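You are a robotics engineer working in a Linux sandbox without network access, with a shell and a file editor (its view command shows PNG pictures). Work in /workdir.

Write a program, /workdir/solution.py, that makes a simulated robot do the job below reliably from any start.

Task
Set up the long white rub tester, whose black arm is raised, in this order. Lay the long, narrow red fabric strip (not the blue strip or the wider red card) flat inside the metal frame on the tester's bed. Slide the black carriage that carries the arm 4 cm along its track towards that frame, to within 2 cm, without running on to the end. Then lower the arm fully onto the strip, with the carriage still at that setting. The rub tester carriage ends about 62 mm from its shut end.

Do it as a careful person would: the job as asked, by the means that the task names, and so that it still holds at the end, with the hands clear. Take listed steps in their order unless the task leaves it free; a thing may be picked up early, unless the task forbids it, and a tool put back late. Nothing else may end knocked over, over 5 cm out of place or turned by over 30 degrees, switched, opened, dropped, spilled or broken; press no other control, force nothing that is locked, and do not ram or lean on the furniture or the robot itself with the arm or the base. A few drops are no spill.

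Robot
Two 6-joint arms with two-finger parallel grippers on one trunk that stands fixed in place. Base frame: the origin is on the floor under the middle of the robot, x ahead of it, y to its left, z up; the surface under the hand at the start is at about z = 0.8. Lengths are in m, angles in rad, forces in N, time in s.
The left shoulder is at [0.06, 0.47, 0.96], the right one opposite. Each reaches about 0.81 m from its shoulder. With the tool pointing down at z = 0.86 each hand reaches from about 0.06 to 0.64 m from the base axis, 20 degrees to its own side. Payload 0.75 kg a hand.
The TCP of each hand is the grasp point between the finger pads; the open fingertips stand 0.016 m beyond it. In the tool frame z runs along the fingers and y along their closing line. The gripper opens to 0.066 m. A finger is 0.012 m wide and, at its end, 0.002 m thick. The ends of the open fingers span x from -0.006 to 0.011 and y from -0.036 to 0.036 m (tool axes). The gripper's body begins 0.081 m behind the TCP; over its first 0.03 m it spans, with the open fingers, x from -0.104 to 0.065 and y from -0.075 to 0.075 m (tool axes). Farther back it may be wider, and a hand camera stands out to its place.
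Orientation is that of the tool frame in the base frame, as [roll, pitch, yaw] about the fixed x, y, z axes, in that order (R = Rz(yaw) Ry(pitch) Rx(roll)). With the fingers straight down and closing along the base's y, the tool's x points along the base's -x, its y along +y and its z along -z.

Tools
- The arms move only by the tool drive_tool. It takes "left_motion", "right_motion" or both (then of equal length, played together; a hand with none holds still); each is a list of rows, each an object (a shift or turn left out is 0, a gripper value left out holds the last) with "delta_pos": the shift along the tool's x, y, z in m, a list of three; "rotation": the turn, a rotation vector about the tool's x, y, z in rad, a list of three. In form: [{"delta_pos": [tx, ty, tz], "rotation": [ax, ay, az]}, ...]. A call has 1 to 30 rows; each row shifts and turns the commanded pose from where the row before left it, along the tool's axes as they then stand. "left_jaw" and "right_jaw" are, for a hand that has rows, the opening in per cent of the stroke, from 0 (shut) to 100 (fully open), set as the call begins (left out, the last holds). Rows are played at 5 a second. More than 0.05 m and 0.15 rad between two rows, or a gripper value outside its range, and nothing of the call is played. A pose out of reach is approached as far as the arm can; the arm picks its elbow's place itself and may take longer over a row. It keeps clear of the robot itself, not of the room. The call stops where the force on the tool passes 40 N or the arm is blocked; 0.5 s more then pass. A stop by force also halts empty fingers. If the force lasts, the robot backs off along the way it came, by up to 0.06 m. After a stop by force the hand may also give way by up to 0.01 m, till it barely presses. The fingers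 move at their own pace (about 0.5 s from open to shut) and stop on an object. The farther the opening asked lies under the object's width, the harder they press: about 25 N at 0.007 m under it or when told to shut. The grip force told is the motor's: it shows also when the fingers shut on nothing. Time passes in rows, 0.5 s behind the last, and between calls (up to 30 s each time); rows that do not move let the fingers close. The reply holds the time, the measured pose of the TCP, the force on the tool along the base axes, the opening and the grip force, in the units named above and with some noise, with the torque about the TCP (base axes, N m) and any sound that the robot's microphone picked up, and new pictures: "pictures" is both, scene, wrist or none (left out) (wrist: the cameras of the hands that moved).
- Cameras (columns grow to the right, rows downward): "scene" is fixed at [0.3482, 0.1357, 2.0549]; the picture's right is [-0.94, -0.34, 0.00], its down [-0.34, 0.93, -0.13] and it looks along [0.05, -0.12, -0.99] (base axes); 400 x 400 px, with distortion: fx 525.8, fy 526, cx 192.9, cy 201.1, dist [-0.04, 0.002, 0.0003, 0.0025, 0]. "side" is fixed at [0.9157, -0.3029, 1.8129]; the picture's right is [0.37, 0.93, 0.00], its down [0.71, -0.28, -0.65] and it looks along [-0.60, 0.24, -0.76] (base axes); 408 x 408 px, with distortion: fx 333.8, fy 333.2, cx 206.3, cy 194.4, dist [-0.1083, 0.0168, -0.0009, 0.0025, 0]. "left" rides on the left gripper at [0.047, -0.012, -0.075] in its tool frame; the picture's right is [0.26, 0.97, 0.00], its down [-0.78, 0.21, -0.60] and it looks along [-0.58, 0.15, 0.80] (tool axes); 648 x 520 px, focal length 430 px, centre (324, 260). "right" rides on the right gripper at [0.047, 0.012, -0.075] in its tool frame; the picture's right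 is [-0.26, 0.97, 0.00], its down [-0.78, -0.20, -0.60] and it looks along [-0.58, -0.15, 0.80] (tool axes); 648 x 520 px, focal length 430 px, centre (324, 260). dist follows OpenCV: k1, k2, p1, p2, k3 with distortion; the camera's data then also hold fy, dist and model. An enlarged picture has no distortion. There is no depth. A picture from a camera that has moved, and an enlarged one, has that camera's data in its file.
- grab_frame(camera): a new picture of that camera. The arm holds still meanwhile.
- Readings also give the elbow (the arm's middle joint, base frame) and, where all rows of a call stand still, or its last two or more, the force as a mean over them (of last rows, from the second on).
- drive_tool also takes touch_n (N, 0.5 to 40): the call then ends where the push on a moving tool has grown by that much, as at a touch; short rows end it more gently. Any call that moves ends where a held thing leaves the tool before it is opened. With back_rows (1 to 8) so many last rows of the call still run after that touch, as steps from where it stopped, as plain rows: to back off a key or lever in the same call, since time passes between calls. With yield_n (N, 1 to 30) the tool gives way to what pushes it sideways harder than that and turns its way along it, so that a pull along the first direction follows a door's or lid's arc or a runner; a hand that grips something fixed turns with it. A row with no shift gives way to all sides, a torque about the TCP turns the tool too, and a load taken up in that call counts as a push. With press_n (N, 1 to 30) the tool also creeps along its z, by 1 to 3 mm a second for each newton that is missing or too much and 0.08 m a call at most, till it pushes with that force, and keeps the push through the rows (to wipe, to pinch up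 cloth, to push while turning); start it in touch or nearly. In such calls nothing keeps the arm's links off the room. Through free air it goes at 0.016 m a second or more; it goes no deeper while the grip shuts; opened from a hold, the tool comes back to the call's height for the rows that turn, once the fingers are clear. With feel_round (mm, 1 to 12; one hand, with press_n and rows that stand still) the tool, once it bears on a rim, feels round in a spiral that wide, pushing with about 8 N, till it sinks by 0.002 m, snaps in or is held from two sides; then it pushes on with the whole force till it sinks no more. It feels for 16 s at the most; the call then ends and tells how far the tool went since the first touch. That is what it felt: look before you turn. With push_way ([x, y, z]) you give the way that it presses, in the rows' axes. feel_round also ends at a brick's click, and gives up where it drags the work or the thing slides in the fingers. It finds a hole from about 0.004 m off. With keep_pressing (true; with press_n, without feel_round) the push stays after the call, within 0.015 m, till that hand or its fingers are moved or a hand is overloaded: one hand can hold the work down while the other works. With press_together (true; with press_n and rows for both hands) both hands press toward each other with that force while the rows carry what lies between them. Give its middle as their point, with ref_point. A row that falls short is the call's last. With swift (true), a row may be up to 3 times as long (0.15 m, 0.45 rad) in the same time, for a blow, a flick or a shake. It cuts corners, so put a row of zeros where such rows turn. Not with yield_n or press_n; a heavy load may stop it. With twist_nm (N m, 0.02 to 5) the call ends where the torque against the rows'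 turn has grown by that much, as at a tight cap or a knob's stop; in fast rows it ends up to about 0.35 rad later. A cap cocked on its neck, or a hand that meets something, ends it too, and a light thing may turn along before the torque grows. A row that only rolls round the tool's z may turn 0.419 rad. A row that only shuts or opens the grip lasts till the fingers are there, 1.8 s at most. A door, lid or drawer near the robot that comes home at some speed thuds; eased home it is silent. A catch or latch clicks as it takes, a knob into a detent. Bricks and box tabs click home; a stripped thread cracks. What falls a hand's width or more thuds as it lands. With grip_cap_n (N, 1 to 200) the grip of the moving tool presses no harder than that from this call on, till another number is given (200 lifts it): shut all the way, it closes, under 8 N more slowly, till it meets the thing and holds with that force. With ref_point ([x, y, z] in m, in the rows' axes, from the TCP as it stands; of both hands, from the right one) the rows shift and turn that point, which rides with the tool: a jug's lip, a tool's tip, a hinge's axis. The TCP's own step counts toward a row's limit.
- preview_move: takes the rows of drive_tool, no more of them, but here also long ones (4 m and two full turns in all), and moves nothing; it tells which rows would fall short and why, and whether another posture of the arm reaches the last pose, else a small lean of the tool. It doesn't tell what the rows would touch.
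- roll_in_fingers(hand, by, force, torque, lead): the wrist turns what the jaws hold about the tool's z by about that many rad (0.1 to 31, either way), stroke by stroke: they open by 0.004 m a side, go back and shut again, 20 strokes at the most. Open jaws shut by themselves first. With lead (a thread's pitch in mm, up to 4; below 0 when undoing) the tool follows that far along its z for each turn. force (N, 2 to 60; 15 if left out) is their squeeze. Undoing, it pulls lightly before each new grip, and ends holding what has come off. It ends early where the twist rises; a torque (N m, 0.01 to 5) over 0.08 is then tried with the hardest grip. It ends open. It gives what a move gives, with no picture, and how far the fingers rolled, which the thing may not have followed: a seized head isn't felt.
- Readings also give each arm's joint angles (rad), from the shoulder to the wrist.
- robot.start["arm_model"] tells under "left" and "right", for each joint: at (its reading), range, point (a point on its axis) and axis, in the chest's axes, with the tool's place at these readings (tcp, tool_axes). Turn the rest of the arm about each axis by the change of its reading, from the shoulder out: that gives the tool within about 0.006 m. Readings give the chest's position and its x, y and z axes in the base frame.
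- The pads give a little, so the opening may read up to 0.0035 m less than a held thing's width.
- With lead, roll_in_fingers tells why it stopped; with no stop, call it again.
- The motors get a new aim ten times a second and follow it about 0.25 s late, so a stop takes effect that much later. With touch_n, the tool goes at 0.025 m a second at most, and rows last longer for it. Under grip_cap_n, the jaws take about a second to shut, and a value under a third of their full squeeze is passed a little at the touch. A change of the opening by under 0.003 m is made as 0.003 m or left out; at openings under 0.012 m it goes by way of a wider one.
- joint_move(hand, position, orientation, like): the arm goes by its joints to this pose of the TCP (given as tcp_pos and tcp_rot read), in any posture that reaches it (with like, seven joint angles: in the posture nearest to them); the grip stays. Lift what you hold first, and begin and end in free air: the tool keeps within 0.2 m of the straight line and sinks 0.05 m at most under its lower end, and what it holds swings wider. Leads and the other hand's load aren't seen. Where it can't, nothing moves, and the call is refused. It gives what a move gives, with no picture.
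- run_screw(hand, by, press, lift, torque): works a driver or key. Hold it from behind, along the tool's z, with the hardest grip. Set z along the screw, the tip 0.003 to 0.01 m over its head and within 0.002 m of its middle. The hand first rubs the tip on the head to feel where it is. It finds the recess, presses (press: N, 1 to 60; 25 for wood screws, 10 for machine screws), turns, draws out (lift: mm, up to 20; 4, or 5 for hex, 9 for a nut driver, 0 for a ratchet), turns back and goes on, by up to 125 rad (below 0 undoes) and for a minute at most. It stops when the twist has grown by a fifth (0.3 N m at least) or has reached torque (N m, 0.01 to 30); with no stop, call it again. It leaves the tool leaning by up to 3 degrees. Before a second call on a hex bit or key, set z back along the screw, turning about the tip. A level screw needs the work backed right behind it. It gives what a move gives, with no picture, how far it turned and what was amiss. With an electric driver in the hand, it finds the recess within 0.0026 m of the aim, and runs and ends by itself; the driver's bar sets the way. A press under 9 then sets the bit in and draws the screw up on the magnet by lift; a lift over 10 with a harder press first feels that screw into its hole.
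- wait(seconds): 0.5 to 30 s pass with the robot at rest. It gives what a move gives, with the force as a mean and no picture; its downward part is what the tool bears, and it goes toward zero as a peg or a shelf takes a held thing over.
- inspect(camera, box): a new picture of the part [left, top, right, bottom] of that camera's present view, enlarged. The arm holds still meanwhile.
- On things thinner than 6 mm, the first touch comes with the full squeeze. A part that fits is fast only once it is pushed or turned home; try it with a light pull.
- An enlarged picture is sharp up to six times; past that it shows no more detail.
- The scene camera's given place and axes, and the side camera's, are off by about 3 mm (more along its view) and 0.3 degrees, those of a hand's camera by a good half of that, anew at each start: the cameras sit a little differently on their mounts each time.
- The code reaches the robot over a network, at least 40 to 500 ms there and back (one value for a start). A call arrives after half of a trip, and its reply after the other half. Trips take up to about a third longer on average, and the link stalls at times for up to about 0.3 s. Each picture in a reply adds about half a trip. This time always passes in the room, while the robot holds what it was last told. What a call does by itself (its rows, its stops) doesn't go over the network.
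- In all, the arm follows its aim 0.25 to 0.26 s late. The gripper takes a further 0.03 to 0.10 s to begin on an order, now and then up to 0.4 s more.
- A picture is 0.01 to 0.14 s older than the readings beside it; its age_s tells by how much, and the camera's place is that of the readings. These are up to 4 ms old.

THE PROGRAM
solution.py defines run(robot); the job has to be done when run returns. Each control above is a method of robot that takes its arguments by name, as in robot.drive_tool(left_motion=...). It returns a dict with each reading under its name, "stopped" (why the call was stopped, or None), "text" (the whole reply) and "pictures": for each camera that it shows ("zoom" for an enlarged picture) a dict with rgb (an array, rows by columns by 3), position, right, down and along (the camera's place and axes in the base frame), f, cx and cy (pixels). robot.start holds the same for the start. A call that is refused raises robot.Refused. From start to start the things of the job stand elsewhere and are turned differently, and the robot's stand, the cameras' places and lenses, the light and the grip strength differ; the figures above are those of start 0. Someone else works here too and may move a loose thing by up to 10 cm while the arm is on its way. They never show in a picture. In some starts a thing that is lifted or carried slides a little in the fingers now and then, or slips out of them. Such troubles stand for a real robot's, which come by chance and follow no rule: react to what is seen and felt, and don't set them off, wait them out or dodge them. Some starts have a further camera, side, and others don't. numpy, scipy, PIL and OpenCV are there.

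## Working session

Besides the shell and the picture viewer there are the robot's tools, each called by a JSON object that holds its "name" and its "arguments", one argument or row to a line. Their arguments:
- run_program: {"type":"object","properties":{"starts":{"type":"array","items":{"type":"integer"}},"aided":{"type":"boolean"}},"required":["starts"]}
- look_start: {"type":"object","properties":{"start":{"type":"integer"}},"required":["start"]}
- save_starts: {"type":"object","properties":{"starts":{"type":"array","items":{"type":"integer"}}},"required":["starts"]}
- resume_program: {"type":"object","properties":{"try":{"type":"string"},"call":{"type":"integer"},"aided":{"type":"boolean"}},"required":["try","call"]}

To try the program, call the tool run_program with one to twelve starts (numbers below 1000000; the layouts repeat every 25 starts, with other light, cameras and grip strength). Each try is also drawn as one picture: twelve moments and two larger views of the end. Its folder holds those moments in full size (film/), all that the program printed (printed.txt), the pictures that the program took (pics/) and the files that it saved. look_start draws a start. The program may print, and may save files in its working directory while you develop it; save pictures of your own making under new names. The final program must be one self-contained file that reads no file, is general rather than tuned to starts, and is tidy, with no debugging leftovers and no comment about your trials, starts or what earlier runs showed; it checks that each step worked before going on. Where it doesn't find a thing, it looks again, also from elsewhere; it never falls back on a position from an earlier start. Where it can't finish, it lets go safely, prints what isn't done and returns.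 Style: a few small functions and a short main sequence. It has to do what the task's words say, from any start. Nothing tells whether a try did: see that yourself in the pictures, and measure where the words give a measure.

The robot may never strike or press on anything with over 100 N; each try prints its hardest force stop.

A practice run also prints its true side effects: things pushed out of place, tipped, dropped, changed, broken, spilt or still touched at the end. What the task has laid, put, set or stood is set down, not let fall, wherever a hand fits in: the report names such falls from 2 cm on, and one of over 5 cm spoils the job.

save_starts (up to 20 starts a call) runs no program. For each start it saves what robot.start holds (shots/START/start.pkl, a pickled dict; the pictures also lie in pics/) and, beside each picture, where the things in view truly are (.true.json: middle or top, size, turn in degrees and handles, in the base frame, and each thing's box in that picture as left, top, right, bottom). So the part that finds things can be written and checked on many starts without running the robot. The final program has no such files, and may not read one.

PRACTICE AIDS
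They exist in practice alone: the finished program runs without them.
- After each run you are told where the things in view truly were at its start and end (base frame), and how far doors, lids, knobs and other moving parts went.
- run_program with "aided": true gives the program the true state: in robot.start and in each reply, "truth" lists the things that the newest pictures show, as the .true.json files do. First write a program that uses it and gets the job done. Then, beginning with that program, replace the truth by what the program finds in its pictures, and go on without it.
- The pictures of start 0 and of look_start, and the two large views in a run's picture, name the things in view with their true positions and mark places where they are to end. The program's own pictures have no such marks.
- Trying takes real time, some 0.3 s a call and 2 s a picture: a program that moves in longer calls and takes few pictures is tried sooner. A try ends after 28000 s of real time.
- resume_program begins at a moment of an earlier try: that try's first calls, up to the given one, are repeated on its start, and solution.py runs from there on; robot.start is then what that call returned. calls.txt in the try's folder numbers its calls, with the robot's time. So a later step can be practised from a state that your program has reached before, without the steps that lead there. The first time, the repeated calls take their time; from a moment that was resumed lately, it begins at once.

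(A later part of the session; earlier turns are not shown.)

{"name": "run_program", "arguments": {
  "starts": [1,2,3,4,5,6,9,10],
  "aided": true
}}

```text
start 1: the program ran to its end; ended at 24 s after 14 calls; force stops 0; side effects: crock is still touched; picture: runs/010_start1/film.png
truly, at the start (base frame, m): rub specimen middle [0.352, -0.139, 0.803], turned -79.0 degrees; rub tester bed top [0.55, -0.135, 0.862], turned -90.0 degrees; rub tester carriage middle [0.558, 0.271, 0.878], slid to 0.0216 (shut 0.0, open 0.102); rub tester arm middle [0.55, 0.132, 1.066], turned to 49.2 degrees (shut -1.0, open 50.0)
truly, at the end (base frame, m): rub specimen middle [0.352, -0.139, 0.803], turned -79.0 degrees; rub tester bed top [0.55, -0.135, 0.862], turned -90.0 degrees; rub tester carriage middle [0.558, 0.271, 0.878], slid to 0.0216 (shut 0.0, open 0.102); rub tester arm middle [0.55, 0.132, 1.066], turned to 49.2 degrees (shut -1.0, open 50.0); shoulder pad middle [0.69, -0.127, 0.806]; rub tester middle [0.577, 0.057, 0.895], turned -90.0 degrees; brass eyelet middle [0.68, -0.325, 0.802], turned 90.0 degrees; rub tester crank middle [0.643, 0.064, 1.008], turned to 55.1 degrees (shut 0.0, open 360.0); shoulder pad middle [0.69, 0.063, 0.806]; brass eyelet middle [0.65, -0.37, 0.802], turned 90.0 degrees; rub specimen middle [0.37, 0.053, 0.803], turned 90.0 degrees; rub tester counter zero button middle [0.503, 0.139, 0.843], slid to -0.0 (shut 0.0, open 0.003); needle detector sense dial middle [0.859, -0.062, 0.872], turned to 0.0 degrees (shut 0.0, open 60.0); leather tab middle [0.64, -0.48, 0.802], turned -90.0 degrees; leather tab middle [0.71, -0.48, 0.802], turned -90.0 degrees; eyelet press ram middle [0.87, -0.37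, 0.937], slid to -0.0 (shut 0.0, open 0.042)
truly, parts that move: rub tester carriage slides from 0 (shut) to 102 (open) mm: 21.6 at the start, 21.6 to 21.6 on the way, 21.6 at the end; rub tester arm turns from -1 (shut) to 50 (open) degrees: 49.2 at the start, 49.2 to 49.2 on the way, 49.2 at the end; rub tester counter zero button slides from 0 (shut) to 3 (open) mm: -0 at the start, -0 to -0 on the way, -0 at the end; rub tester crank turns from 0 (shut) to 360 (open) degrees: 55.1 at the start, 55.1 to 55.1 on the way, 55.1 at the end; needle detector sense dial turns from 0 (shut) to 60 (open) degrees: 0 at the start, 0 to 0 on the way, 0 at the end; eyelet press ram slides from 0 (shut) to 42 (open) mm: -0 at the start, -0 to -0 on the way, -0 at the end
s0 right t 4.1 cmd [ 0.3621 -0.1908  0.9458] err [-0.5 -1.8 -2. ] [-0.7 -0.  -0.4] F [-10.9, -9.3, -2.0] w 0.066 0.1 None
      miss [-0.5 -1.8 -2. ] [-0.7 -0.  -0.4]
s1 right t 5.9 cmd [ 0.3697 -0.2298  0.8991] err [ 1.9  0.7 -1. ] [-0.4 -0.1  0.2] F [5.8, 2.4, 4.2] w 0.066 0.0 None
      miss [ 1.9  0.7 -1. ] [-0.4 -0.1  0.2]
s2 right t 7.7 cmd [ 0.3592 -0.1758  0.8591] err [-1.6 -3.3 -0.3] [-0.6 -0.2  0.2] F [-9.1, -6.7, 3.0] w 0.066 0.0 None
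      miss [-1.6 -3.3 -0.3] [-0.6 -0.2  0.2]
s3 right t 9.3 cmd [ 0.355  -0.1431  0.8365] err [-0.4 -2.8 -0.2] [-0.7  0.1  0.1] F [-9.6, -7.5, 4.4] w 0.066 0.1 None
      miss [1.2 0.5 0.2] [-0.3  0.2  0. ]
up right t 11.7 cmd [ 0.3534 -0.1464  0.9441] err [ -0.3  -2.9 -16.7] [-1.5  1.5 -0.2] F [0.6, -0.3, -9.2] w 0.066 0.0 None
      miss [ -0.3  -2.9 -16.7] [-1.5  1.5 -0.2]
f0 right t 14.4 cmd [ 0.55   -0.1978  1.0178] err [ 0.4  1.3 -1.3] [-0.2 -0.   0.1] F [-25.1, -11.3, -8.8] w 0.066 0.2 None
      miss [ 0.4  1.3 -1.3] [-0.2 -0.   0.1]
f1 right t 16.2 cmd [ 0.55   -0.2275  0.9611] err [  1.3   1.4 -19. ] [-1.4  2.   0.1] F [24.9, 8.1, 0.3] w 0.066 0.1 None
      miss [  1.3   1.4 -19. ] [-1.4  2.   0.1]
f2 right t 18.0 cmd [ 0.55   -0.1725  0.9211] err [-0.2 -1.7 -1.9] [-0.7  0.3  0.1] F [-20.5, -8.7, -1.2] w 0.066 0.0 None
      miss [-0.2 -1.7 -1.9] [-0.7  0.3  0.1]
f3 right t 19.6 cmd [ 0.5502 -0.1408  0.9031] err [-1.3 -3.1 -3.1] [-0.8  0.3  0.2] F [-19.2, -10.7, 0.5] w 0.066 0.0 None
      miss [-1.1 -1.4 -1.1] [-0.3  0.   0.1]
f3 right t 21.0 cmd [ 0.5513 -0.1394  0.9042] err [ 0.7 -2.3 -2.4] [-0.7 -0.1  0.1] F [-21.8, -10.6, -1.6] w 0.066 0.1 None
      miss [2.  0.8 0.7] [-0.1 -0.2 -0. ]
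f4 right t 22.5 cmd [ 0.5493 -0.1402  0.8935] err [ 2.3 -1.5  2.3] [-0.4 -0.4  0. ] F [3.9, 0.2, 5.4] w 0.066 0.0 None
      miss [1.6 0.8 4.7] [ 0.  -0.3 -0.1]
f4 right t 23.9 cmd [ 0.5477 -0.1411  0.8888] err [ 2.1 -1.3  0.5] [-0.4 -0.4 -0.1] F [6.3, 1.6, 7.4] w 0.066 0.1 None
      miss [-0.2  0.1 -1.8] [-0.1 -0.2 -0.1]

start 2: the program ran to its end; ended at 23 s after 14 calls; force stops 0; side effects: none; picture: runs/010_start2/film.png
truly, at the start (base frame, m): rub specimen middle [0.377, -0.124, 0.803], turned 62.0 degrees; rub tester bed top [0.55, -0.135, 0.862], turned -90.0 degrees; rub tester carriage middle [0.558, 0.271, 0.878], slid to 0.0216 (shut 0.0, open 0.102); rub tester arm middle [0.55, 0.132, 1.066], turned to 49.2 degrees (shut -1.0, open 50.0)
truly, at the end (base frame, m): rub specimen middle [0.377, -0.124, 0.803], turned 62.0 degrees; rub tester bed top [0.55, -0.135, 0.862], turned -90.0 degrees; rub tester carriage middle [0.558, 0.271, 0.878], slid to 0.0216 (shut 0.0, open 0.102); rub tester arm middle [0.55, 0.132, 1.066], turned to 49.2 degrees (shut -1.0, open 50.0); shoulder pad middle [0.69, -0.127, 0.806]; brass eyelet middle [0.65, -0.28, 0.802], turned 90.0 degrees; rub tester middle [0.577, 0.057, 0.895], turned -90.0 degrees; brass eyelet middle [0.68, -0.325, 0.802], turned 90.0 degrees; rub tester crank middle [0.643, 0.064, 1.008], turned to 55.1 degrees (shut 0.0, open 360.0); shoulder pad middle [0.69, 0.063, 0.806]; brass eyelet middle [0.65, -0.37, 0.802], turned 90.0 degrees; rub tester counter zero button middle [0.503, 0.139, 0.843], slid to -0.0 (shut 0.0, open 0.003); needle detector sense dial middle [0.859, -0.062, 0.872], turned to 0.0 degrees (shut 0.0, open 60.0); leather tab middle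 [0.64, -0.48, 0.802], turned -90.0 degrees; rub specimen middle [0.418, 0.2, 0.803], turned 90.0 degrees; leather tab middle [0.71, -0.48, 0.802], turned -90.0 degrees
truly, parts that move: rub tester carriage slides from 0 (shut) to 102 (open) mm: 21.6 at the start, 21.6 to 21.6 on the way, 21.6 at the end; rub tester arm turns from -1 (shut) to 50 (open) degrees: 49.2 at the start, 49.2 to 49.2 on the way, 49.2 at the end; rub tester counter zero button slides from 0 (shut) to 3 (open) mm: -0 at the start, -0 to -0 on the way, -0 at the end; rub tester crank turns from 0 (shut) to 360 (open) degrees: 55.1 at the start, 55.1 to 55.1 on the way, 55.1 at the end; needle detector sense dial turns from 0 (shut) to 60 (open) degrees: 0 at the start, 0 to 0 on the way, 0 at the end
s0 right t 3.6 cmd [ 0.3522 -0.1706  0.9458] err [-2.  -4.  -3.6] [-0.9 -0.1 -0.2] F [-8.5, -9.7, -1.3] w 0.0659 0.0 None
      miss [-2.  -4.  -3.6] [-0.9 -0.1 -0.2]
s1 right t 5.5 cmd [ 0.3336 -0.2057  0.8991] err [-2.3  0.4 -8. ] [-1.2  0.7  0.1] F [10.0, 8.6, -2.7] w 0.0659 0.2 None
      miss [-2.3  0.4 -8. ] [-1.2  0.7  0.1]
s2 right t 7.3 cmd [ 0.3594 -0.1571  0.8591] err [ 0.  -4.9 -1.3] [-0.8 -0.   0.1] F [-7.1, -8.2, 3.3] w 0.0659 0.0 None
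      miss [ 0.  -4.9 -1.3] [-0.8 -0.   0.1]
s3 right t 8.8 cmd [ 0.3735 -0.1258  0.8375] err [-0.7 -4.2 -1.7] [-1.  -0.  -0.1] F [-8.4, -9.3, 3.2] w 0.0659 0.1 None
      miss [-0.7  0.6 -0.3] [-0.4 -0.  -0.2]
up right t 11.1 cmd [ 0.3735 -0.1306  0.9441] err [ -0.8  -2.2 -17. ] [-1.9  1.3  0.1] F [0.4, 0.8, -7.2] w 0.0659 0.0 None
      miss [ -0.8  -2.2 -17. ] [-1.9  1.3  0.1]
f0 right t 13.6 cmd [ 0.55   -0.1978  1.0178] err [ 1.4  1.4 -2. ] [-0.3  0.1  0. ] F [-20.1, -9.8, -7.0] w 0.0659 0.0 None
      miss [ 1.4  1.4 -2. ] [-0.3  0.1  0. ]
f1 right t 15.4 cmd [ 0.55   -0.2275  0.9611] err [  2.5  -0.2 -20.1] [-1.4  2.1  0.1] F [24.7, 8.6, 1.0] w 0.0659 0.0 None
      miss [  2.5  -0.2 -20.1] [-1.4  2.1  0.1]
f2 right t 17.1 cmd [ 0.55   -0.1725  0.9211] err [-0.3 -2.3 -1.5] [-0.7  0.5  0.2] F [-16.8, -8.1, -0.4] w 0.0659 0.1 None
      miss [-0.3 -2.3 -1.5] [-0.7  0.5  0.2]
f3 right t 18.7 cmd [ 0.5503 -0.1402  0.9027] err [ 0.9 -2.8 -3.3] [-0.7  0.3  0.4] F [-19.6, -10.2, 0.4] w 0.0659 0.0 None
      miss [ 1.2 -0.5 -1.7] [-0.2 -0.1  0.2]
f3 right t 20.1 cmd [ 0.5491 -0.1397  0.9044] err [ 2.  -2.1 -5. ] [-0.8  0.2  0.1] F [-4.0, -3.3, 0.8] w 0.0659 0.1 None
      miss [ 1.1  0.7 -1.7] [-0.3 -0.  -0.1]
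f4 right t 21.5 cmd [ 0.548  -0.1404  0.8961] err [ 2.1 -1.2 -1.9] [-0.8  0.2 -0.2] F [3.8, 1.5, 3.5] w 0.0659 0.0 None
      miss [0.1 0.9 3.1] [-0.2  0.  -0.3]
f4 right t 22.9 cmd [ 0.5479 -0.1414  0.893 ] err [ 1.6 -1.2 -1.1] [-0.8  0.2 -0.3] F [-3.7, -1.6, 3.6] w 0.0659 0.1 None
      miss [-0.5 -0.1  0.8] [-0.2  0.1 -0.1]

start 3: the program ran to its end; ended at 27 s after 15 calls; force stops 0; side effects: none; picture: runs/010_start3/film.png
truly, at the start (base frame, m): rub specimen middle [0.378, -0.199, 0.803], turned -165.0 degrees; rub tester bed top [0.55, -0.135, 0.862], turned -90.0 degrees; rub tester carriage middle [0.558, 0.271, 0.878], slid to 0.0216 (shut 0.0, open 0.102); rub tester arm middle [0.55, 0.132, 1.066], turned to 49.2 degrees (shut -1.0, open 50.0)
truly, at the end (base frame, m): rub specimen middle [0.378, -0.199, 0.803], turned -165.0 degrees; rub tester bed top [0.55, -0.135, 0.862], turned -90.0 degrees; rub tester carriage middle [0.558, 0.271, 0.878], slid to 0.0216 (shut 0.0, open 0.102); rub tester arm middle [0.55, 0.132, 1.066], turned to 49.2 degrees (shut -1.0, open 50.0); shoulder pad middle [0.69, -0.127, 0.806]; brass eyelet middle [0.65, -0.28, 0.802], turned 90.0 degrees; rub tester middle [0.577, 0.057, 0.895], turned -90.0 degrees; brass eyelet middle [0.68, -0.325, 0.802], turned 90.0 degrees; rub tester crank middle [0.643, 0.064, 1.008], turned to 55.1 degrees (shut 0.0, open 360.0); brass eyelet middle [0.65, -0.37, 0.802], turned 90.0 degrees; shoulder pad middle [0.69, 0.063, 0.806]; rub tester counter zero button middle [0.503, 0.139, 0.843], slid to -0.0 (shut 0.0, open 0.003); needle detector sense dial middle [0.859, -0.062, 0.872], turned to 0.0 degrees (shut 0.0, open 60.0); rub specimen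 middle [0.37, 0.121, 0.803], turned 90.0 degrees; leather tab middle [0.64, -0.48, 0.802], turned -90.0 degrees; leather tab middle [0.71, -0.48, 0.802], turned -90.0 degrees
truly, parts that move: rub tester carriage slides from 0 (shut) to 102 (open) mm: 21.6 at the start, 21.6 to 21.6 on the way, 21.6 at the end; rub tester arm turns from -1 (shut) to 50 (open) degrees: 49.2 at the start, 49.2 to 49.2 on the way, 49.2 at the end; rub tester crank turns from 0 (shut) to 360 (open) degrees: 55.1 at the start, 55.1 to 55.1 on the way, 55.1 at the end; needle detector sense dial turns from 0 (shut) to 60 (open) degrees: 0 at the start, 0 to 0 on the way, 0 at the end; eyelet press ram slides from 0 (shut) to 42 (open) mm: -0 at the start, -0 to -0 on the way, -0 at the end; rub tester counter zero button slides from 0 (shut) to 3 (open) mm: -0 at the start, -0 to -0 on the way, -0 at the end
s0 right t 3.5 cmd [ 0.327  -0.2127  0.9458] err [-1.8 -4.5  0.3] [-0.5  0.4  0. ] F [-6.8, -9.3, -0.7] w 0.0659 0.0 None
      miss [-1.8 -4.5  0.3] [-0.5  0.4  0. ]
s1 right t 5.4 cmd [ 0.2886 -0.2229  0.8991] err [ 0.5 -1.5 -5. ] [-1.5  0.4 -0.5] F [9.0, 12.5, -3.2] w 0.0659 0.1 None
      miss [ 0.5 -1.5 -5. ] [-1.5  0.4 -0.5]
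s2 right t 7.3 cmd [ 0.3418 -0.2087  0.8591] err [-2.3 -4.3 -1.5] [-0.8  0.1 -0.3] F [-9.1, -9.1, 3.0] w 0.0659 0.1 None
      miss [-2.3 -4.3 -1.5] [-0.8  0.1 -0.3]
s3 right t 8.9 cmd [ 0.373  -0.1967  0.8377] err [-2.9 -2.8 -1.6] [-0.9  0.2 -0. ] F [-8.9, -9.7, 4.5] w 0.0659 0.1 None
      miss [-0.6  1.4 -0. ] [-0.3  0.1  0.2]
s3 right t 10.5 cmd [ 0.3737 -0.1981  0.8377] err [-1.6 -1.4 -1.2] [-0.8  0.1  0.2] F [-3.8, -2.8, 3.7] w 0.0659 0.1 None
      miss [1.4 1.4 0.4] [-0.2 -0.1  0.2]
up right t 12.9 cmd [ 0.3707 -0.2009  0.9441] err [ -3.   -4.5 -14.4] [-1.9  1.2 -0. ] F [-0.7, -1.1, -10.6] w 0.0659 0.1 None
      miss [ -3.   -4.5 -14.4] [-1.9  1.2 -0. ]
f0 right t 16.5 cmd [ 0.55   -0.1978  1.0178] err [-1.8  0.2 -3.6] [-0.6  0.4  0.1] F [-7.0, -4.3, 0.0] w 0.0659 0.1 None
      miss [-1.8  0.2 -3.6] [-0.6  0.4  0.1]
f1 right t 18.5 cmd [ 0.55   -0.2275  0.9611] err [ -0.3   0.6 -19.6] [-1.1  2.2  0.1] F [26.1, 8.4, 1.6] w 0.0659 0.1 None
      miss [ -0.3   0.6 -19.6] [-1.1  2.2  0.1]
f2 right t 20.3 cmd [ 0.55   -0.1725  0.9211] err [-1.9 -2.5 -1.8] [-0.7  0.6  0.2] F [-22.9, -10.7, -1.2] w 0.0659 0.1 None
      miss [-1.9 -2.5 -1.8] [-0.7  0.6  0.2]
f3 right t 22.1 cmd [ 0.5519 -0.14    0.903 ] err [-1.1 -2.9 -3.9] [-0.8  0.5  0.2] F [-21.8, -12.0, -0.3] w 0.0659 0.1 None
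      miss [ 0.8 -0.4 -2. ] [-0.3  0.1  0. ]
f3 right t 23.6 cmd [ 0.5511 -0.1396  0.905 ] err [-0.4 -2.5 -5.7] [-0.8  0.5  0.2] F [-4.6, -3.2, 1.0] w 0.0659 0.0 None
      miss [ 0.7  0.4 -1.8] [-0.2  0.1  0. ]
f4 right t 25.0 cmd [ 0.5504 -0.14    0.8968] err [ 1.1 -1.4 -0.8] [-0.5  0.1  0.1] F [2.4, 0.6, 4.2] w 0.0659 0.1 None
      miss [1.5 1.1 4.9] [ 0.  -0.2 -0. ]
f4 right t 26.5 cmd [ 0.5489 -0.1412  0.8919] err [ 0.5 -1.2 -3.7] [-0.5  0.   0. ] F [10.7, 4.5, 4.0] w 0.0659 0.1 None
      miss [-0.6  0.1 -2.9] [-0.1 -0.  -0. ]

start 4: the program ran to its end; ended at 21 s after 13 calls; force stops 0; side effects: none; picture: runs/010_start4/film.png
truly, at the start (base frame, m): rub specimen middle [0.402, -0.171, 0.803], turned 65.0 degrees; rub tester bed top [0.55, -0.135, 0.862], turned -90.0 degrees; rub tester carriage middle [0.558, 0.271, 0.878], slid to 0.0216 (shut 0.0, open 0.102); rub tester arm middle [0.55, 0.132, 1.066], turned to 49.2 degrees (shut -1.0, open 50.0)
truly, at the end (base frame, m): rub specimen middle [0.402, -0.171, 0.803], turned 65.0 degrees; rub tester bed top [0.55, -0.135, 0.862], turned -90.0 degrees; rub tester carriage middle [0.558, 0.271, 0.878], slid to 0.0216 (shut 0.0, open 0.102); rub tester arm middle [0.55, 0.132, 1.066], turned to 49.2 degrees (shut -1.0, open 50.0); shoulder pad middle [0.69, -0.127, 0.806]; brass eyelet middle [0.65, -0.28, 0.802], turned 90.0 degrees; rub tester middle [0.577, 0.057, 0.895], turned -90.0 degrees; brass eyelet middle [0.68, -0.325, 0.802], turned 90.0 degrees; rub tester crank middle [0.643, 0.064, 1.008], turned to 55.1 degrees (shut 0.0, open 360.0); shoulder pad middle [0.69, 0.063, 0.806]; brass eyelet middle [0.65, -0.37, 0.802], turned 90.0 degrees; rub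 tester counter zero button middle [0.503, 0.139, 0.843], slid to -0.0 (shut 0.0, open 0.003); needle detector sense dial middle [0.859, -0.062, 0.872], turned to 0.0 degrees (shut 0.0, open 60.0); leather tab middle [0.64, -0.48, 0.802], turned -90.0 degrees; rub specimen middle [0.45, 0.2, 0.803], turned 90.0 degrees; leather tab middle [0.71, -0.48, 0.802], turned -90.0 degrees
truly, parts that move: rub tester carriage slides from 0 (shut) to 102 (open) mm: 21.6 at the start, 21.6 to 21.6 on the way, 21.6 at the end; rub tester arm turns from -1 (shut) to 50 (open) degrees: 49.2 at the start, 49.2 to 49.2 on the way, 49.2 at the end; rub tester crank turns from 0 (shut) to 360 (open) degrees: 55.1 at the start, 55.1 to 55.1 on the way, 55.1 at the end; rub tester counter zero button slides from 0 (shut) to 3 (open) mm: -0 at the start, -0 to -0 on the way, -0 at the end; needle detector sense dial turns from 0 (shut) to 60 (open) degrees: 0 at the start, 0 to 0 on the way, 0 at the end; eyelet press ram slides from 0 (shut) to 42 (open) mm: -0 at the start, -0 to -0 on the way, -0 at the end
s0 right t 3.4 cmd [ 0.3797 -0.2188  0.9458] err [-0.5 -6.2 -0.3] [-0.7  0.1 -0.1] F [-11.4, -8.1, -0.8] w 0.066 0.1 None
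      miss [-0.5 -6.2 -0.3] [-0.7  0.1 -0.1]
s1 right t 5.2 cmd [ 0.3629 -0.2548  0.8991] err [ 1.1 -0.9 -7.8] [-1.   0.9  0.1] F [12.4, 7.2, -4.5] w 0.066 0.1 None
      miss [ 1.1 -0.9 -7.8] [-1.   0.9  0.1]
s2 right t 6.9 cmd [ 0.3861 -0.205   0.8591] err [-1.  -4.5 -2. ] [-0.7 -0.1  0.1] F [-9.5, -7.0, 4.0] w 0.066 0.1 None
      miss [-1.  -4.5 -2. ] [-0.7 -0.1  0.1]
s3 right t 8.5 cmd [ 0.3999 -0.1733  0.8382] err [-1.1 -4.4 -1.7] [-0.8  0.   0.3] F [-9.8, -7.6, 4.8] w 0.066 0.1 None
      miss [-0.   0.1  0.4] [-0.3  0.1  0.3]
up right t 10.7 cmd [ 0.3988 -0.1778  0.9441] err [ -1.9  -2.9 -16.6] [-1.7  1.6 -0. ] F [1.0, 0.3, -9.4] w 0.066 0.0 None
      miss [ -1.9  -2.9 -16.6] [-1.7  1.6 -0. ]
f0 right t 13.0 cmd [ 0.55   -0.1978  1.0178] err [ 0.5  1.8 -0.7] [-0.4  0.1  0. ] F [-24.0, -10.8, -7.3] w 0.066 0.0 None
      miss [ 0.5  1.8 -0.7] [-0.4  0.1  0. ]
f1 right t 14.7 cmd [ 0.55   -0.2275  0.9611] err [  1.7  -0.5 -20.6] [-1.3  2.   0.2] F [25.1, 8.7, 0.0] w 0.066 0.2 None
      miss [  1.7  -0.5 -20.6] [-1.3  2.   0.2]
f2 right t 16.5 cmd [ 0.55   -0.1725  0.9211] err [ 0.2 -2.2 -2.4] [-0.6  0.4  0.3] F [-20.9, -9.3, -1.6] w 0.066 0.0 None
      miss [ 0.2 -2.2 -2.4] [-0.6  0.4  0.3]
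f3 right t 18.0 cmd [ 0.5498 -0.1403  0.9036] err [ 0.7 -3.2 -3.3] [-0.8  0.2  0.1] F [-21.8, -10.2, -0.1] w 0.066 0.0 None
      miss [ 0.5 -1.  -0.8] [-0.3 -0.1 -0.1]
f4 right t 19.3 cmd [ 0.5493 -0.1393  0.8944] err [ 3.4 -2.3  1.3] [-0.6 -0.6 -0.2] F [3.6, 1.1, 5.8] w 0.066 0.0 None
      miss [2.7 0.9 4.6] [-0.1 -0.8 -0.3]
f4 right t 20.7 cmd [ 0.5466 -0.1402  0.8898] err [ 2.6 -1.3 -0.2] [-0.6 -0.4 -0. ] F [4.2, 2.7, 3.9] w 0.066 0.1 None
      miss [-0.8  1.  -1.5] [-0.2  0.1  0.1]

start 5: the program ran to its end; ended at 24 s after 14 calls; force stops 0; side effects: none; picture: runs/010_start5/film.png
truly, at the start (base frame, m): rub specimen middle [0.335, -0.147, 0.803], turned 76.0 degrees; rub tester bed top [0.55, -0.135, 0.862], turned -90.0 degrees; rub tester carriage middle [0.558, 0.271, 0.878], slid to 0.0216 (shut 0.0, open 0.102); rub tester arm middle [0.55, 0.132, 1.066], turned to 49.2 degrees (shut -1.0, open 50.0)
truly, at the end (base frame, m): rub specimen middle [0.351, -0.207, 0.803], turned 83.0 degrees; rub tester bed top [0.55, -0.135, 0.862], turned -90.0 degrees; rub tester carriage middle [0.558, 0.271, 0.878], slid to 0.0216 (shut 0.0, open 0.102); rub tester arm middle [0.55, 0.132, 1.066], turned to 49.2 degrees (shut -1.0, open 50.0); shoulder pad middle [0.69, -0.127, 0.806]; brass eyelet middle [0.65, -0.28, 0.802], turned 90.0 degrees; rub tester middle [0.577, 0.057, 0.895], turned -90.0 degrees; brass eyelet middle [0.68, -0.325, 0.802], turned 90.0 degrees; rub tester crank middle [0.643, 0.064, 1.008], turned to 55.1 degrees (shut 0.0, open 360.0); shoulder pad middle [0.69, 0.063, 0.806]; brass eyelet middle [0.65, -0.37, 0.802], turned 90.0 degrees; rub tester counter zero button middle [0.503, 0.139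, 0.843], slid to -0.0 (shut 0.0, open 0.003); needle detector sense dial middle [0.859, -0.062, 0.872], turned to 0.0 degrees (shut 0.0, open 60.0); rub specimen middle [0.435, 0.2, 0.803], turned 90.0 degrees; leather tab middle [0.64, -0.48, 0.802], turned -90.0 degrees; leather tab middle [0.71, -0.48, 0.802], turned -90.0 degrees
truly, parts that move: rub tester carriage slides from 0 (shut) to 102 (open) mm: 21.6 at the start, 21.6 to 21.6 on the way, 21.6 at the end; rub tester arm turns from -1 (shut) to 50 (open) degrees: 49.2 at the start, 49.2 to 49.2 on the way, 49.2 at the end; rub tester counter zero button slides from 0 (shut) to 3 (open) mm: -0 at the start, -0 to -0 on the way, -0 at the end; rub tester crank turns from 0 (shut) to 360 (open) degrees: 55.1 at the start, 55.1 to 55.1 on the way, 55.1 at the end; needle detector sense dial turns from 0 (shut) to 60 (open) degrees: 0 at the start, 0 to 0 on the way, 0 at the end; eyelet press ram slides from 0 (shut) to 42 (open) mm: -0 at the start, -0 to -0 on the way, -0 at the end
s0 right t 3.5 cmd [ 0.3222 -0.1982  0.9458] err [-1.9 -4.8 -1.8] [-0.8  0.3 -0.3] F [-9.4, -10.3, -1.8] w 0.0661 0.1 None
      miss [-1.9 -4.8 -1.8] [-0.8  0.3 -0.3]
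s1 right t 5.3 cmd [ 0.3126 -0.2368  0.8991] err [ 0.5 -0.9 -6.7] [-1.   0.9  0.2] F [13.4, 8.9, -3.1] w 0.0661 0.1 None
      miss [ 0.5 -0.9 -6.7] [-1.   0.9  0.2]
s2 right t 7.2 cmd [ 0.3259 -0.1834  0.8591] err [-1.8 -3.1 -1.9] [-0.6 -0.   0.1] F [-8.9, -9.6, 4.3] w 0.0661 0.0 None
      miss [-1.8 -3.1 -1.9] [-0.6 -0.   0.1]
s3 right t 8.8 cmd [ 0.335  -0.1512  0.8381] err [-2.1 -4.7 -1.9] [-1.1  0.1  0.3] F [-9.2, -10.0, 4.7] w 0.0661 0.0 None
      miss [-0.3 -1.6  0.1] [-0.7  0.1  0.2]
s3 right t 10.2 cmd [ 0.3353 -0.1496  0.838 ] err [-2.2 -4.  -1.5] [-0.8  0.3  0.1] F [-8.7, -8.4, 4.7] w 0.0661 0.0 None
      miss [-0.1  0.7  0.4] [-0.   0.3 -0.1]
up right t 12.5 cmd [ 0.3332 -0.1543  0.9441] err [ -1.8  -3.  -16.5] [-1.8  1.4  0.1] F [-1.4, -0.3, -11.7] w 0.0661 0.0 None
      miss [ -1.8  -3.  -16.5] [-1.8  1.4  0.1]
f0 right t 15.3 cmd [ 0.55   -0.1978  1.0178] err [0.  2.3 3.7] [ 0.  -0.6  0.1] F [1.1, 0.6, 4.0] w 0.0661 0.0 None
      miss [0.  2.3 3.7] [ 0.  -0.6  0.1]
f1 right t 17.1 cmd [ 0.55   -0.2275  0.9611] err [  1.1  -1.1 -21.3] [-1.3  1.9  0.3] F [28.2, 8.6, 1.3] w 0.0661 0.0 None
      miss [  1.1  -1.1 -21.3] [-1.3  1.9  0.3]
f2 right t 18.9 cmd [ 0.55   -0.1725  0.9211] err [-1.6 -3.9 -2. ] [-0.7  0.4  0.3] F [-21.6, -9.6, -1.8] w 0.0661 0.1 None
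      miss [-1.6 -3.9 -2. ] [-0.7  0.4  0.3]
f3 right t 20.6 cmd [ 0.5516 -0.1386  0.9032] err [-1.4 -3.4 -1.9] [-0.8  0.4 -0. ] F [-23.3, -11.7, -0.5] w 0.0661 0.1 None
      miss [0.2 0.5 0.2] [-0.3  0.1 -0.3]
f4 right t 21.9 cmd [ 0.5514 -0.1391  0.893 ] err [ 0.4 -1.7  1.3] [-0.8 -0.   0.2] F [-3.2, -2.2, 4.1] w 0.0661 0.1 None
      miss [1.8 1.7 3.2] [-0.2 -0.3  0.2]
f4 right t 23.4 cmd [ 0.5496 -0.1408  0.8898] err [ 0.5  0.3 -0.8] [-0.5  0.1  0.2] F [9.5, 4.6, 5.4] w 0.0661 0.0 None
      miss [ 0.1  2.  -2.1] [0.  0.1 0.1]

start 6: the program ran to its end; ended at 24 s after 14 calls; force stops 0; side effects: none; picture: runs/010_start6/film.png
truly, at the start (base frame, m): rub specimen middle [0.363, -0.157, 0.803], turned 79.0 degrees; rub tester bed top [0.55, -0.135, 0.862], turned -90.0 degrees; rub tester carriage middle [0.558, 0.271, 0.878], slid to 0.0216 (shut 0.0, open 0.102); rub tester arm middle [0.55, 0.132, 1.066], turned to 49.2 degrees (shut -1.0, open 50.0)
truly, at the end (base frame, m): rub specimen middle [0.363, -0.157, 0.803], turned 79.0 degrees; rub tester bed top [0.55, -0.135, 0.862], turned -90.0 degrees; rub tester carriage middle [0.558, 0.271, 0.878], slid to 0.0216 (shut 0.0, open 0.102); rub tester arm middle [0.55, 0.132, 1.066], turned to 49.2 degrees (shut -1.0, open 50.0); shoulder pad middle [0.69, -0.127, 0.806]; brass eyelet middle [0.65, -0.28, 0.802], turned 90.0 degrees; rub tester middle [0.577, 0.057, 0.895], turned -90.0 degrees; brass eyelet middle [0.68, -0.325, 0.802], turned 90.0 degrees; rub tester crank middle [0.643, 0.064, 1.008], turned to 55.1 degrees (shut 0.0, open 360.0); rub specimen middle [0.37, 0.022, 0.803], turned 90.0 degrees; shoulder pad middle [0.69, 0.063, 0.806]; brass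 eyelet middle [0.65, -0.37, 0.802], turned 90.0 degrees; rub tester counter zero button middle [0.503, 0.139, 0.843], slid to -0.0 (shut 0.0, open 0.003); needle detector sense dial middle [0.859, -0.062, 0.872], turned to 0.0 degrees (shut 0.0, open 60.0); leather tab middle [0.64, -0.48, 0.802], turned -90.0 degrees; leather tab middle [0.71, -0.48, 0.802], turned -90.0 degrees
truly, parts that move: rub tester carriage slides from 0 (shut) to 102 (open) mm: 21.6 at the start, 21.6 to 21.6 on the way, 21.6 at the end; rub tester arm turns from -1 (shut) to 50 (open) degrees: 49.2 at the start, 49.2 to 49.2 on the way, 49.2 at the end; rub tester counter zero button slides from 0 (shut) to 3 (open) mm: -0 at the start, -0 to -0 on the way, -0 at the end; rub tester crank turns from 0 (shut) to 360 (open) degrees: 55.1 at the start, 55.1 to 55.1 on the way, 55.1 at the end; needle detector sense dial turns from 0 (shut) to 60 (open) degrees: 0 at the start, 0 to 0 on the way, 0 at the end; eyelet press ram slides from 0 (shut) to 42 (open) mm: -0 at the start, -0 to -0 on the way, -0 at the end
s0 right t 3.5 cmd [ 0.3529 -0.2088  0.9458] err [ 0.1 -3.1 -1.4] [-0.9 -0.  -0.2] F [-11.0, -9.0, -1.3] w 0.066 0.0 None
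      miss [ 0.1 -3.1 -1.4] [-0.9 -0.  -0.2]
s1 right t 5.3 cmd [ 0.3453 -0.2478  0.8991] err [ 0.8  0.3 -8.1] [-0.9  0.8  0.2] F [12.5, 7.1, -2.2] w 0.066 0.1 None
      miss [ 0.8  0.3 -8.1] [-0.9  0.8  0.2]
s2 right t 7.2 cmd [ 0.3558 -0.1938  0.8591] err [-0.7 -4.  -1.5] [-0.7 -0.2  0.4] F [-10.3, -8.2, 2.8] w 0.066 0.1 None
      miss [-0.7 -4.  -1.5] [-0.7 -0.2  0.4]
s3 right t 8.8 cmd [ 0.3623 -0.1604  0.8377] err [ 0.6 -5.5 -0.2] [-0.7 -0.   0.4] F [-10.1, -8.5, 3.7] w 0.066 0.0 None
      miss [ 1.3 -1.5  1.4] [-0.3  0.1  0.1]
s3 right t 10.3 cmd [ 0.361  -0.1589  0.8363] err [ 1.1 -4.4  0.2] [-0.7 -0.1  0.4] F [-8.2, -8.4, 5.6] w 0.066 0.1 None
      miss [0.5 1.1 0.4] [-0.2 -0.   0.2]
up right t 12.7 cmd [ 0.3616 -0.1644  0.9441] err [ -0.9  -2.6 -15.9] [-1.9  1.3 -0.1] F [0.3, 0.3, -10.6] w 0.066 0.1 None
      miss [ -0.9  -2.6 -15.9] [-1.9  1.3 -0.1]
f0 right t 15.2 cmd [ 0.55   -0.1978  1.0178] err [ 0.6  0.3 -3.1] [-0.4  0.3 -0. ] F [-26.3, -12.1, -9.6] w 0.066 0.2 None
      miss [ 0.6  0.3 -3.1] [-0.4  0.3 -0. ]
f1 right t 17.1 cmd [ 0.55   -0.2275  0.9611] err [  1.7   0.4 -20.8] [-1.4  2.1  0.1] F [27.7, 8.3, 0.7] w 0.066 0.2 None
      miss [  1.7   0.4 -20.8] [-1.4  2.1  0.1]
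f2 right t 18.9 cmd [ 0.55   -0.1725  0.9211] err [-0.4 -3.3 -4.5] [-0.7  0.2  0.1] F [-20.8, -9.6, -0.7] w 0.066 0.0 None
      miss [-0.4 -3.3 -4.5] [-0.7  0.2  0.1]
f3 right t 20.6 cmd [ 0.5504 -0.1392  0.9057] err [-1.3 -4.4 -4.2] [-0.9  0.4  0.3] F [-21.4, -11.2, -0.3] w 0.066 0.1 None
      miss [-0.9 -1.1  0.4] [-0.4  0.3  0.3]
f4 right t 22.0 cmd [ 0.5513 -0.1381  0.8953] err [ 2.8 -3.2  1.4] [-0.4 -0.6 -0.2] F [5.2, 0.8, 6.6] w 0.066 0.1 None
      miss [4.1 1.2 5.6] [ 0.2 -0.9 -0.4]
f4 right t 23.5 cmd [ 0.5472 -0.1393  0.8897] err [ 3.7 -2.1  1.8] [-0.3 -0.5 -0.3] F [3.0, 0.6, 3.8] w 0.066 0.0 None
      miss [0.9 1.1 0.4] [ 0.  -0.1 -0.2]

start 9: the program ran to its end; ended at 23 s after 13 calls; force stops 0; side effects: none; picture: runs/010_start9/film.png
truly, at the start (base frame, m): rub specimen middle [0.416, -0.171, 0.803], turned -47.0 degrees; rub tester bed top [0.55, -0.135, 0.862], turned -90.0 degrees; rub tester carriage middle [0.558, 0.271, 0.878], slid to 0.0216 (shut 0.0, open 0.102); rub tester arm middle [0.55, 0.132, 1.066], turned to 49.2 degrees (shut -1.0, open 50.0)
truly, at the end (base frame, m): rub specimen middle [0.416, -0.171, 0.803], turned -47.0 degrees; rub tester bed top [0.55, -0.135, 0.862], turned -90.0 degrees; rub tester carriage middle [0.558, 0.271, 0.878], slid to 0.0216 (shut 0.0, open 0.102); rub tester arm middle [0.55, 0.132, 1.066], turned to 49.2 degrees (shut -1.0, open 50.0); shoulder pad middle [0.69, -0.127, 0.806]; brass eyelet middle [0.65, -0.28, 0.802], turned 90.0 degrees; rub tester middle [0.577, 0.057, 0.895], turned -90.0 degrees; brass eyelet middle [0.68, -0.325, 0.802], turned 90.0 degrees; rub tester crank middle [0.643, 0.064, 1.008], turned to 55.1 degrees (shut 0.0,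 open 360.0); rub specimen middle [0.37, 0.017, 0.803], turned 90.0 degrees; shoulder pad middle [0.69, 0.063, 0.806]; brass eyelet middle [0.65, -0.37, 0.802], turned 90.0 degrees; rub tester counter zero button middle [0.503, 0.139, 0.843], slid to -0.0 (shut 0.0, open 0.003); needle detector sense dial middle [0.859, -0.062, 0.872], turned to 0.0 degrees (shut 0.0, open 60.0); leather tab middle [0.64, -0.48, 0.802], turned -90.0 degrees; leather tab middle [0.71, -0.48, 0.802], turned -90.0 degrees
truly, parts that move: rub tester carriage slides from 0 (shut) to 102 (open) mm: 21.6 at the start, 21.6 to 21.6 on the way, 21.6 at the end; rub tester arm turns from -1 (shut) to 50 (open) degrees: 49.2 at the start, 49.2 to 49.2 on the way, 49.2 at the end; rub tester crank turns from 0 (shut) to 360 (open) degrees: 55.1 at the start, 55.1 to 55.1 on the way, 55.1 at the end; needle detector sense dial turns from 0 (shut) to 60 (open) degrees: 0 at the start, 0 to 0 on the way, 0 at the end; eyelet press ram slides from 0 (shut) to 42 (open) mm: -0 at the start, -0 to -0 on the way, -0 at the end; rub tester counter zero button slides from 0 (shut) to 3 (open) mm: -0 at the start, -0 to -0 on the way, -0 at the end
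s0 right t 3.8 cmd [ 0.38   -0.1324  0.9458] err [-0.2 -2.3 -2.1] [-0.5 -0.1  0. ] F [-10.6, -13.6, -2.3] w 0.066 0.1 None
      miss [-0.2 -2.3 -2.1] [-0.5 -0.1  0. ]
s1 right t 5.4 cmd [ 0.3529 -0.1033  0.8991] err [ 1.1 -3.9 -2. ] [-0.1 -0.2 -0. ] F [-7.3, -15.8, -0.3] w 0.066 0.0 None
      miss [ 1.1 -3.9 -2. ] [-0.1 -0.2 -0. ]
s2 right t 7.0 cmd [ 0.3904 -0.1436  0.8591] err [ 2.3 -0.   2.1] [-0.1 -0.3 -0.2] F [1.1, 2.0, 4.6] w 0.066 0.0 None
      miss [ 2.3 -0.   2.1] [-0.1 -0.3 -0.2]
s3 right t 8.4 cmd [ 0.4086 -0.1655  0.8341] err [ 2.2 -0.1  1.8] [-0.2 -0.5 -0.4] F [0.3, 3.2, 5.0] w 0.066 0.1 None
      miss [-0.1 -0.1 -0.2] [-0.2 -0.3 -0.3]
up right t 10.3 cmd [ 0.4109 -0.1655  0.9441] err [ -1.   -2.2 -18.5] [-2.3  1.3  0.1] F [1.2, 0.8, -8.3] w 0.066 0.1 None
      miss [ -1.   -2.2 -18.5] [-2.3  1.3  0.1]
f0 right t 15.5 cmd [ 0.55   -0.1978  1.0178] err [ 0.1 -0.2 -1.1] [-0.3  0.1 -0.3] F [-25.4, -11.6, -8.4] w 0.066 0.1 None
      miss [ 0.1 -0.2 -1.1] [-0.3  0.1 -0.3]
f1 right t 17.1 cmd [ 0.55   -0.2275  0.9611] err [  0.8  -0.4 -22.7] [-1.3  2.1 -0. ] F [24.9, 7.7, -0.2] w 0.066 0.1 None
      miss [  0.8  -0.4 -22.7] [-1.3  2.1 -0. ]
f2 right t 18.7 cmd [ 0.55   -0.1725  0.9211] err [-0.7 -3.3 -2.1] [-0.6  0.3 -0. ] F [-18.9, -8.8, -0.6] w 0.066 0.0 None
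      miss [-0.7 -3.3 -2.1] [-0.6  0.3 -0. ]
f3 right t 20.1 cmd [ 0.5507 -0.1392  0.9033] err [-0.2 -2.  -2. ] [-0.8  0.2  0.1] F [-19.8, -10.0, -0.2] w 0.066 0.0 None
      miss [0.5 1.3 0.2] [-0.3  0.   0.1]
f4 right t 21.3 cmd [ 0.5502 -0.1405  0.8931] err [ 0.9 -0.6  1.4] [-0.7 -0.3  0.1] F [3.5, 1.1, 5.6] w 0.066 0.1 None
      miss [1.1 1.4 3.4] [-0.2 -0.4 -0. ]
f4 right t 22.5 cmd [ 0.5491 -0.1419  0.8897] err [1.  0.  1.2] [-0.6 -0.5  0.2] F [2.4, 1.7, 5.6] w 0.066 0.1 None
      miss [ 0.1  0.6 -0.2] [-0.1 -0.3  0.1]

start 10: the program ran to its end; ended at 23 s after 14 calls; force stops 0; side effects: none; picture: runs/010_start10/film.png
truly, at the start (base frame, m): rub specimen middle [0.399, -0.148, 0.803], turned 0.0 degrees; rub tester bed top [0.55, -0.135, 0.862], turned -90.0 degrees; rub tester carriage middle [0.558, 0.271, 0.878], slid to 0.0216 (shut 0.0, open 0.102); rub tester arm middle [0.55, 0.132, 1.066], turned to 49.2 degrees (shut -1.0, open 50.0)
truly, at the end (base frame, m): rub specimen middle [0.399, -0.148, 0.803], turned 0.0 degrees; rub tester bed top [0.55, -0.135, 0.862], turned -90.0 degrees; rub tester carriage middle [0.558, 0.271, 0.878], slid to 0.0216 (shut 0.0, open 0.102); rub tester arm middle [0.55, 0.132, 1.066], turned to 49.2 degrees (shut -1.0, open 50.0); shoulder pad middle [0.69, -0.127, 0.806]; brass eyelet middle [0.65, -0.28, 0.802], turned 90.0 degrees; rub tester middle [0.577, 0.057, 0.895], turned -90.0 degrees; brass eyelet middle [0.68, -0.325, 0.802], turned 90.0 degrees; rub tester crank middle [0.643, 0.064, 1.008], turned to 55.1 degrees (shut 0.0, open 360.0); rub specimen middle [0.37, 0.014, 0.803], turned 90.0 degrees; shoulder pad middle [0.69, 0.063, 0.806]; rub tester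 counter zero button middle [0.503, 0.139, 0.843], slid to -0.0 (shut 0.0, open 0.003); needle detector sense dial middle [0.859, -0.062, 0.872], turned to 0.0 degrees (shut 0.0, open 60.0); leather tab middle [0.64, -0.48, 0.802], turned -90.0 degrees; leather tab middle [0.71, -0.48, 0.802], turned -90.0 degrees; needle detector power switch middle [0.867, 0.143, 0.867], turned to -7.0 degrees (shut -7.0, open 7.0)
truly, parts that move: rub tester carriage slides from 0 (shut) to 102 (open) mm: 21.6 at the start, 21.6 to 21.6 on the way, 21.6 at the end; rub tester arm turns from -1 (shut) to 50 (open) degrees: 49.2 at the start, 49.2 to 49.2 on the way, 49.2 at the end; rub tester crank turns from 0 (shut) to 360 (open) degrees: 55.1 at the start, 55.1 to 55.1 on the way, 55.1 at the end; needle detector sense dial turns from 0 (shut) to 60 (open) degrees: 0 at the start, 0 to 0 on the way, 0 at the end; rub tester counter zero button slides from 0 (shut) to 3 (open) mm: -0 at the start, -0 to -0 on the way, -0 at the end; needle detector power switch turns from -7 (shut) to 7 (open) degrees: -7 at the start, -7 to -7 on the way, -7 at the end
s0 right t 3.6 cmd [ 0.3462 -0.148   0.9458] err [ 0.6 -4.6 -1.6] [-0.7  0.1  0.1] F [-6.4, -11.0, 0.5] w 0.066 0.0 None
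      miss [ 0.6 -4.6 -1.6] [-0.7  0.1  0.1]
s1 right t 5.2 cmd [ 0.3065 -0.148   0.8991] err [ 2.5 -3.8 -8.5] [-1.9  0.5 -0.2] F [5.6, 11.9, -3.2] w 0.066 0.0 None
      miss [ 2.5 -3.8 -8.5] [-1.9  0.5 -0.2]
s2 right t 7.0 cmd [ 0.3615 -0.148   0.8591] err [-1.5 -3.6 -0.8] [-0.7  0.1 -0. ] F [-6.8, -9.7, 2.6] w 0.066 0.0 None
      miss [-1.5 -3.6 -0.8] [-0.7  0.1 -0. ]
s3 right t 8.4 cmd [ 0.393  -0.1444  0.837 ] err [-0.8 -2.5 -2.6] [-0.7 -0.1 -0.4] F [-8.2, -7.8, 3.8] w 0.066 0.1 None
      miss [ 0.7  1.1 -1.7] [-0.2 -0.1 -0.4]
s3 right t 9.7 cmd [ 0.3923 -0.1455  0.8387] err [ 0.7 -1.7 -4.4] [-0.6 -0.1 -0.1] F [0.7, 3.2, 1.0] w 0.066 0.1 None
      miss [ 1.5  0.8 -1.8] [-0.2 -0.   0.2]
up right t 11.6 cmd [ 0.3915 -0.148   0.9441] err [ -0.2  -2.6 -15.5] [-2.   0.8 -0.2] F [1.3, -1.7, -8.3] w 0.066 0.0 None
      miss [ -0.2  -2.6 -15.5] [-2.   0.8 -0.2]
f0 right t 15.4 cmd [ 0.55   -0.1978  1.0178] err [ 0.8 -0.9 -2.2] [-0.5  0.3 -0.1] F [-23.1, -10.6, -8.4] w 0.066 0.1 None
      miss [ 0.8 -0.9 -2.2] [-0.5  0.3 -0.1]
f1 right t 17.0 cmd [ 0.55   -0.2275  0.9611] err [  1.3   0.2 -20.7] [-1.1  2.2  0. ] F [23.9, 7.3, 0.1] w 0.066 0.0 None
      miss [  1.3   0.2 -20.7] [-1.1  2.2  0. ]
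f2 right t 18.6 cmd [ 0.55   -0.1725  0.9211] err [-2.1 -2.9 -2.9] [-0.5  0.5 -0. ] F [-17.7, -8.5, -0.1] w 0.066 0.1 None
      miss [-2.1 -2.9 -2.9] [-0.5  0.5 -0. ]
f3 right t 20.0 cmd [ 0.5521 -0.1396  0.9041] err [ 0.7 -3.9 -4. ] [-0.7  0.5  0. ] F [-6.9, -4.0, 2.2] w 0.066 0.1 None
      miss [ 2.8 -1.  -1. ] [-0.4  0.1  0. ]
f3 right t 21.3 cmd [ 0.5493 -0.1386  0.9051] err [ 1.9 -3.6 -8.9] [-1.   0.5 -0. ] F [12.6, 4.1, 2.7] w 0.066 0.0 None
      miss [ 1.2  0.3 -4.9] [-0.5  0.2 -0. ]
f4 right t 22.5 cmd [ 0.5481 -0.1389  0.8991] err [ 1.5 -3.1 -9. ] [-1.2  0.6 -0.1] F [11.7, 4.9, 2.4] w 0.066 0.0 None
      miss [-0.4  0.5 -1. ] [-0.5  0.3 -0.1]
```

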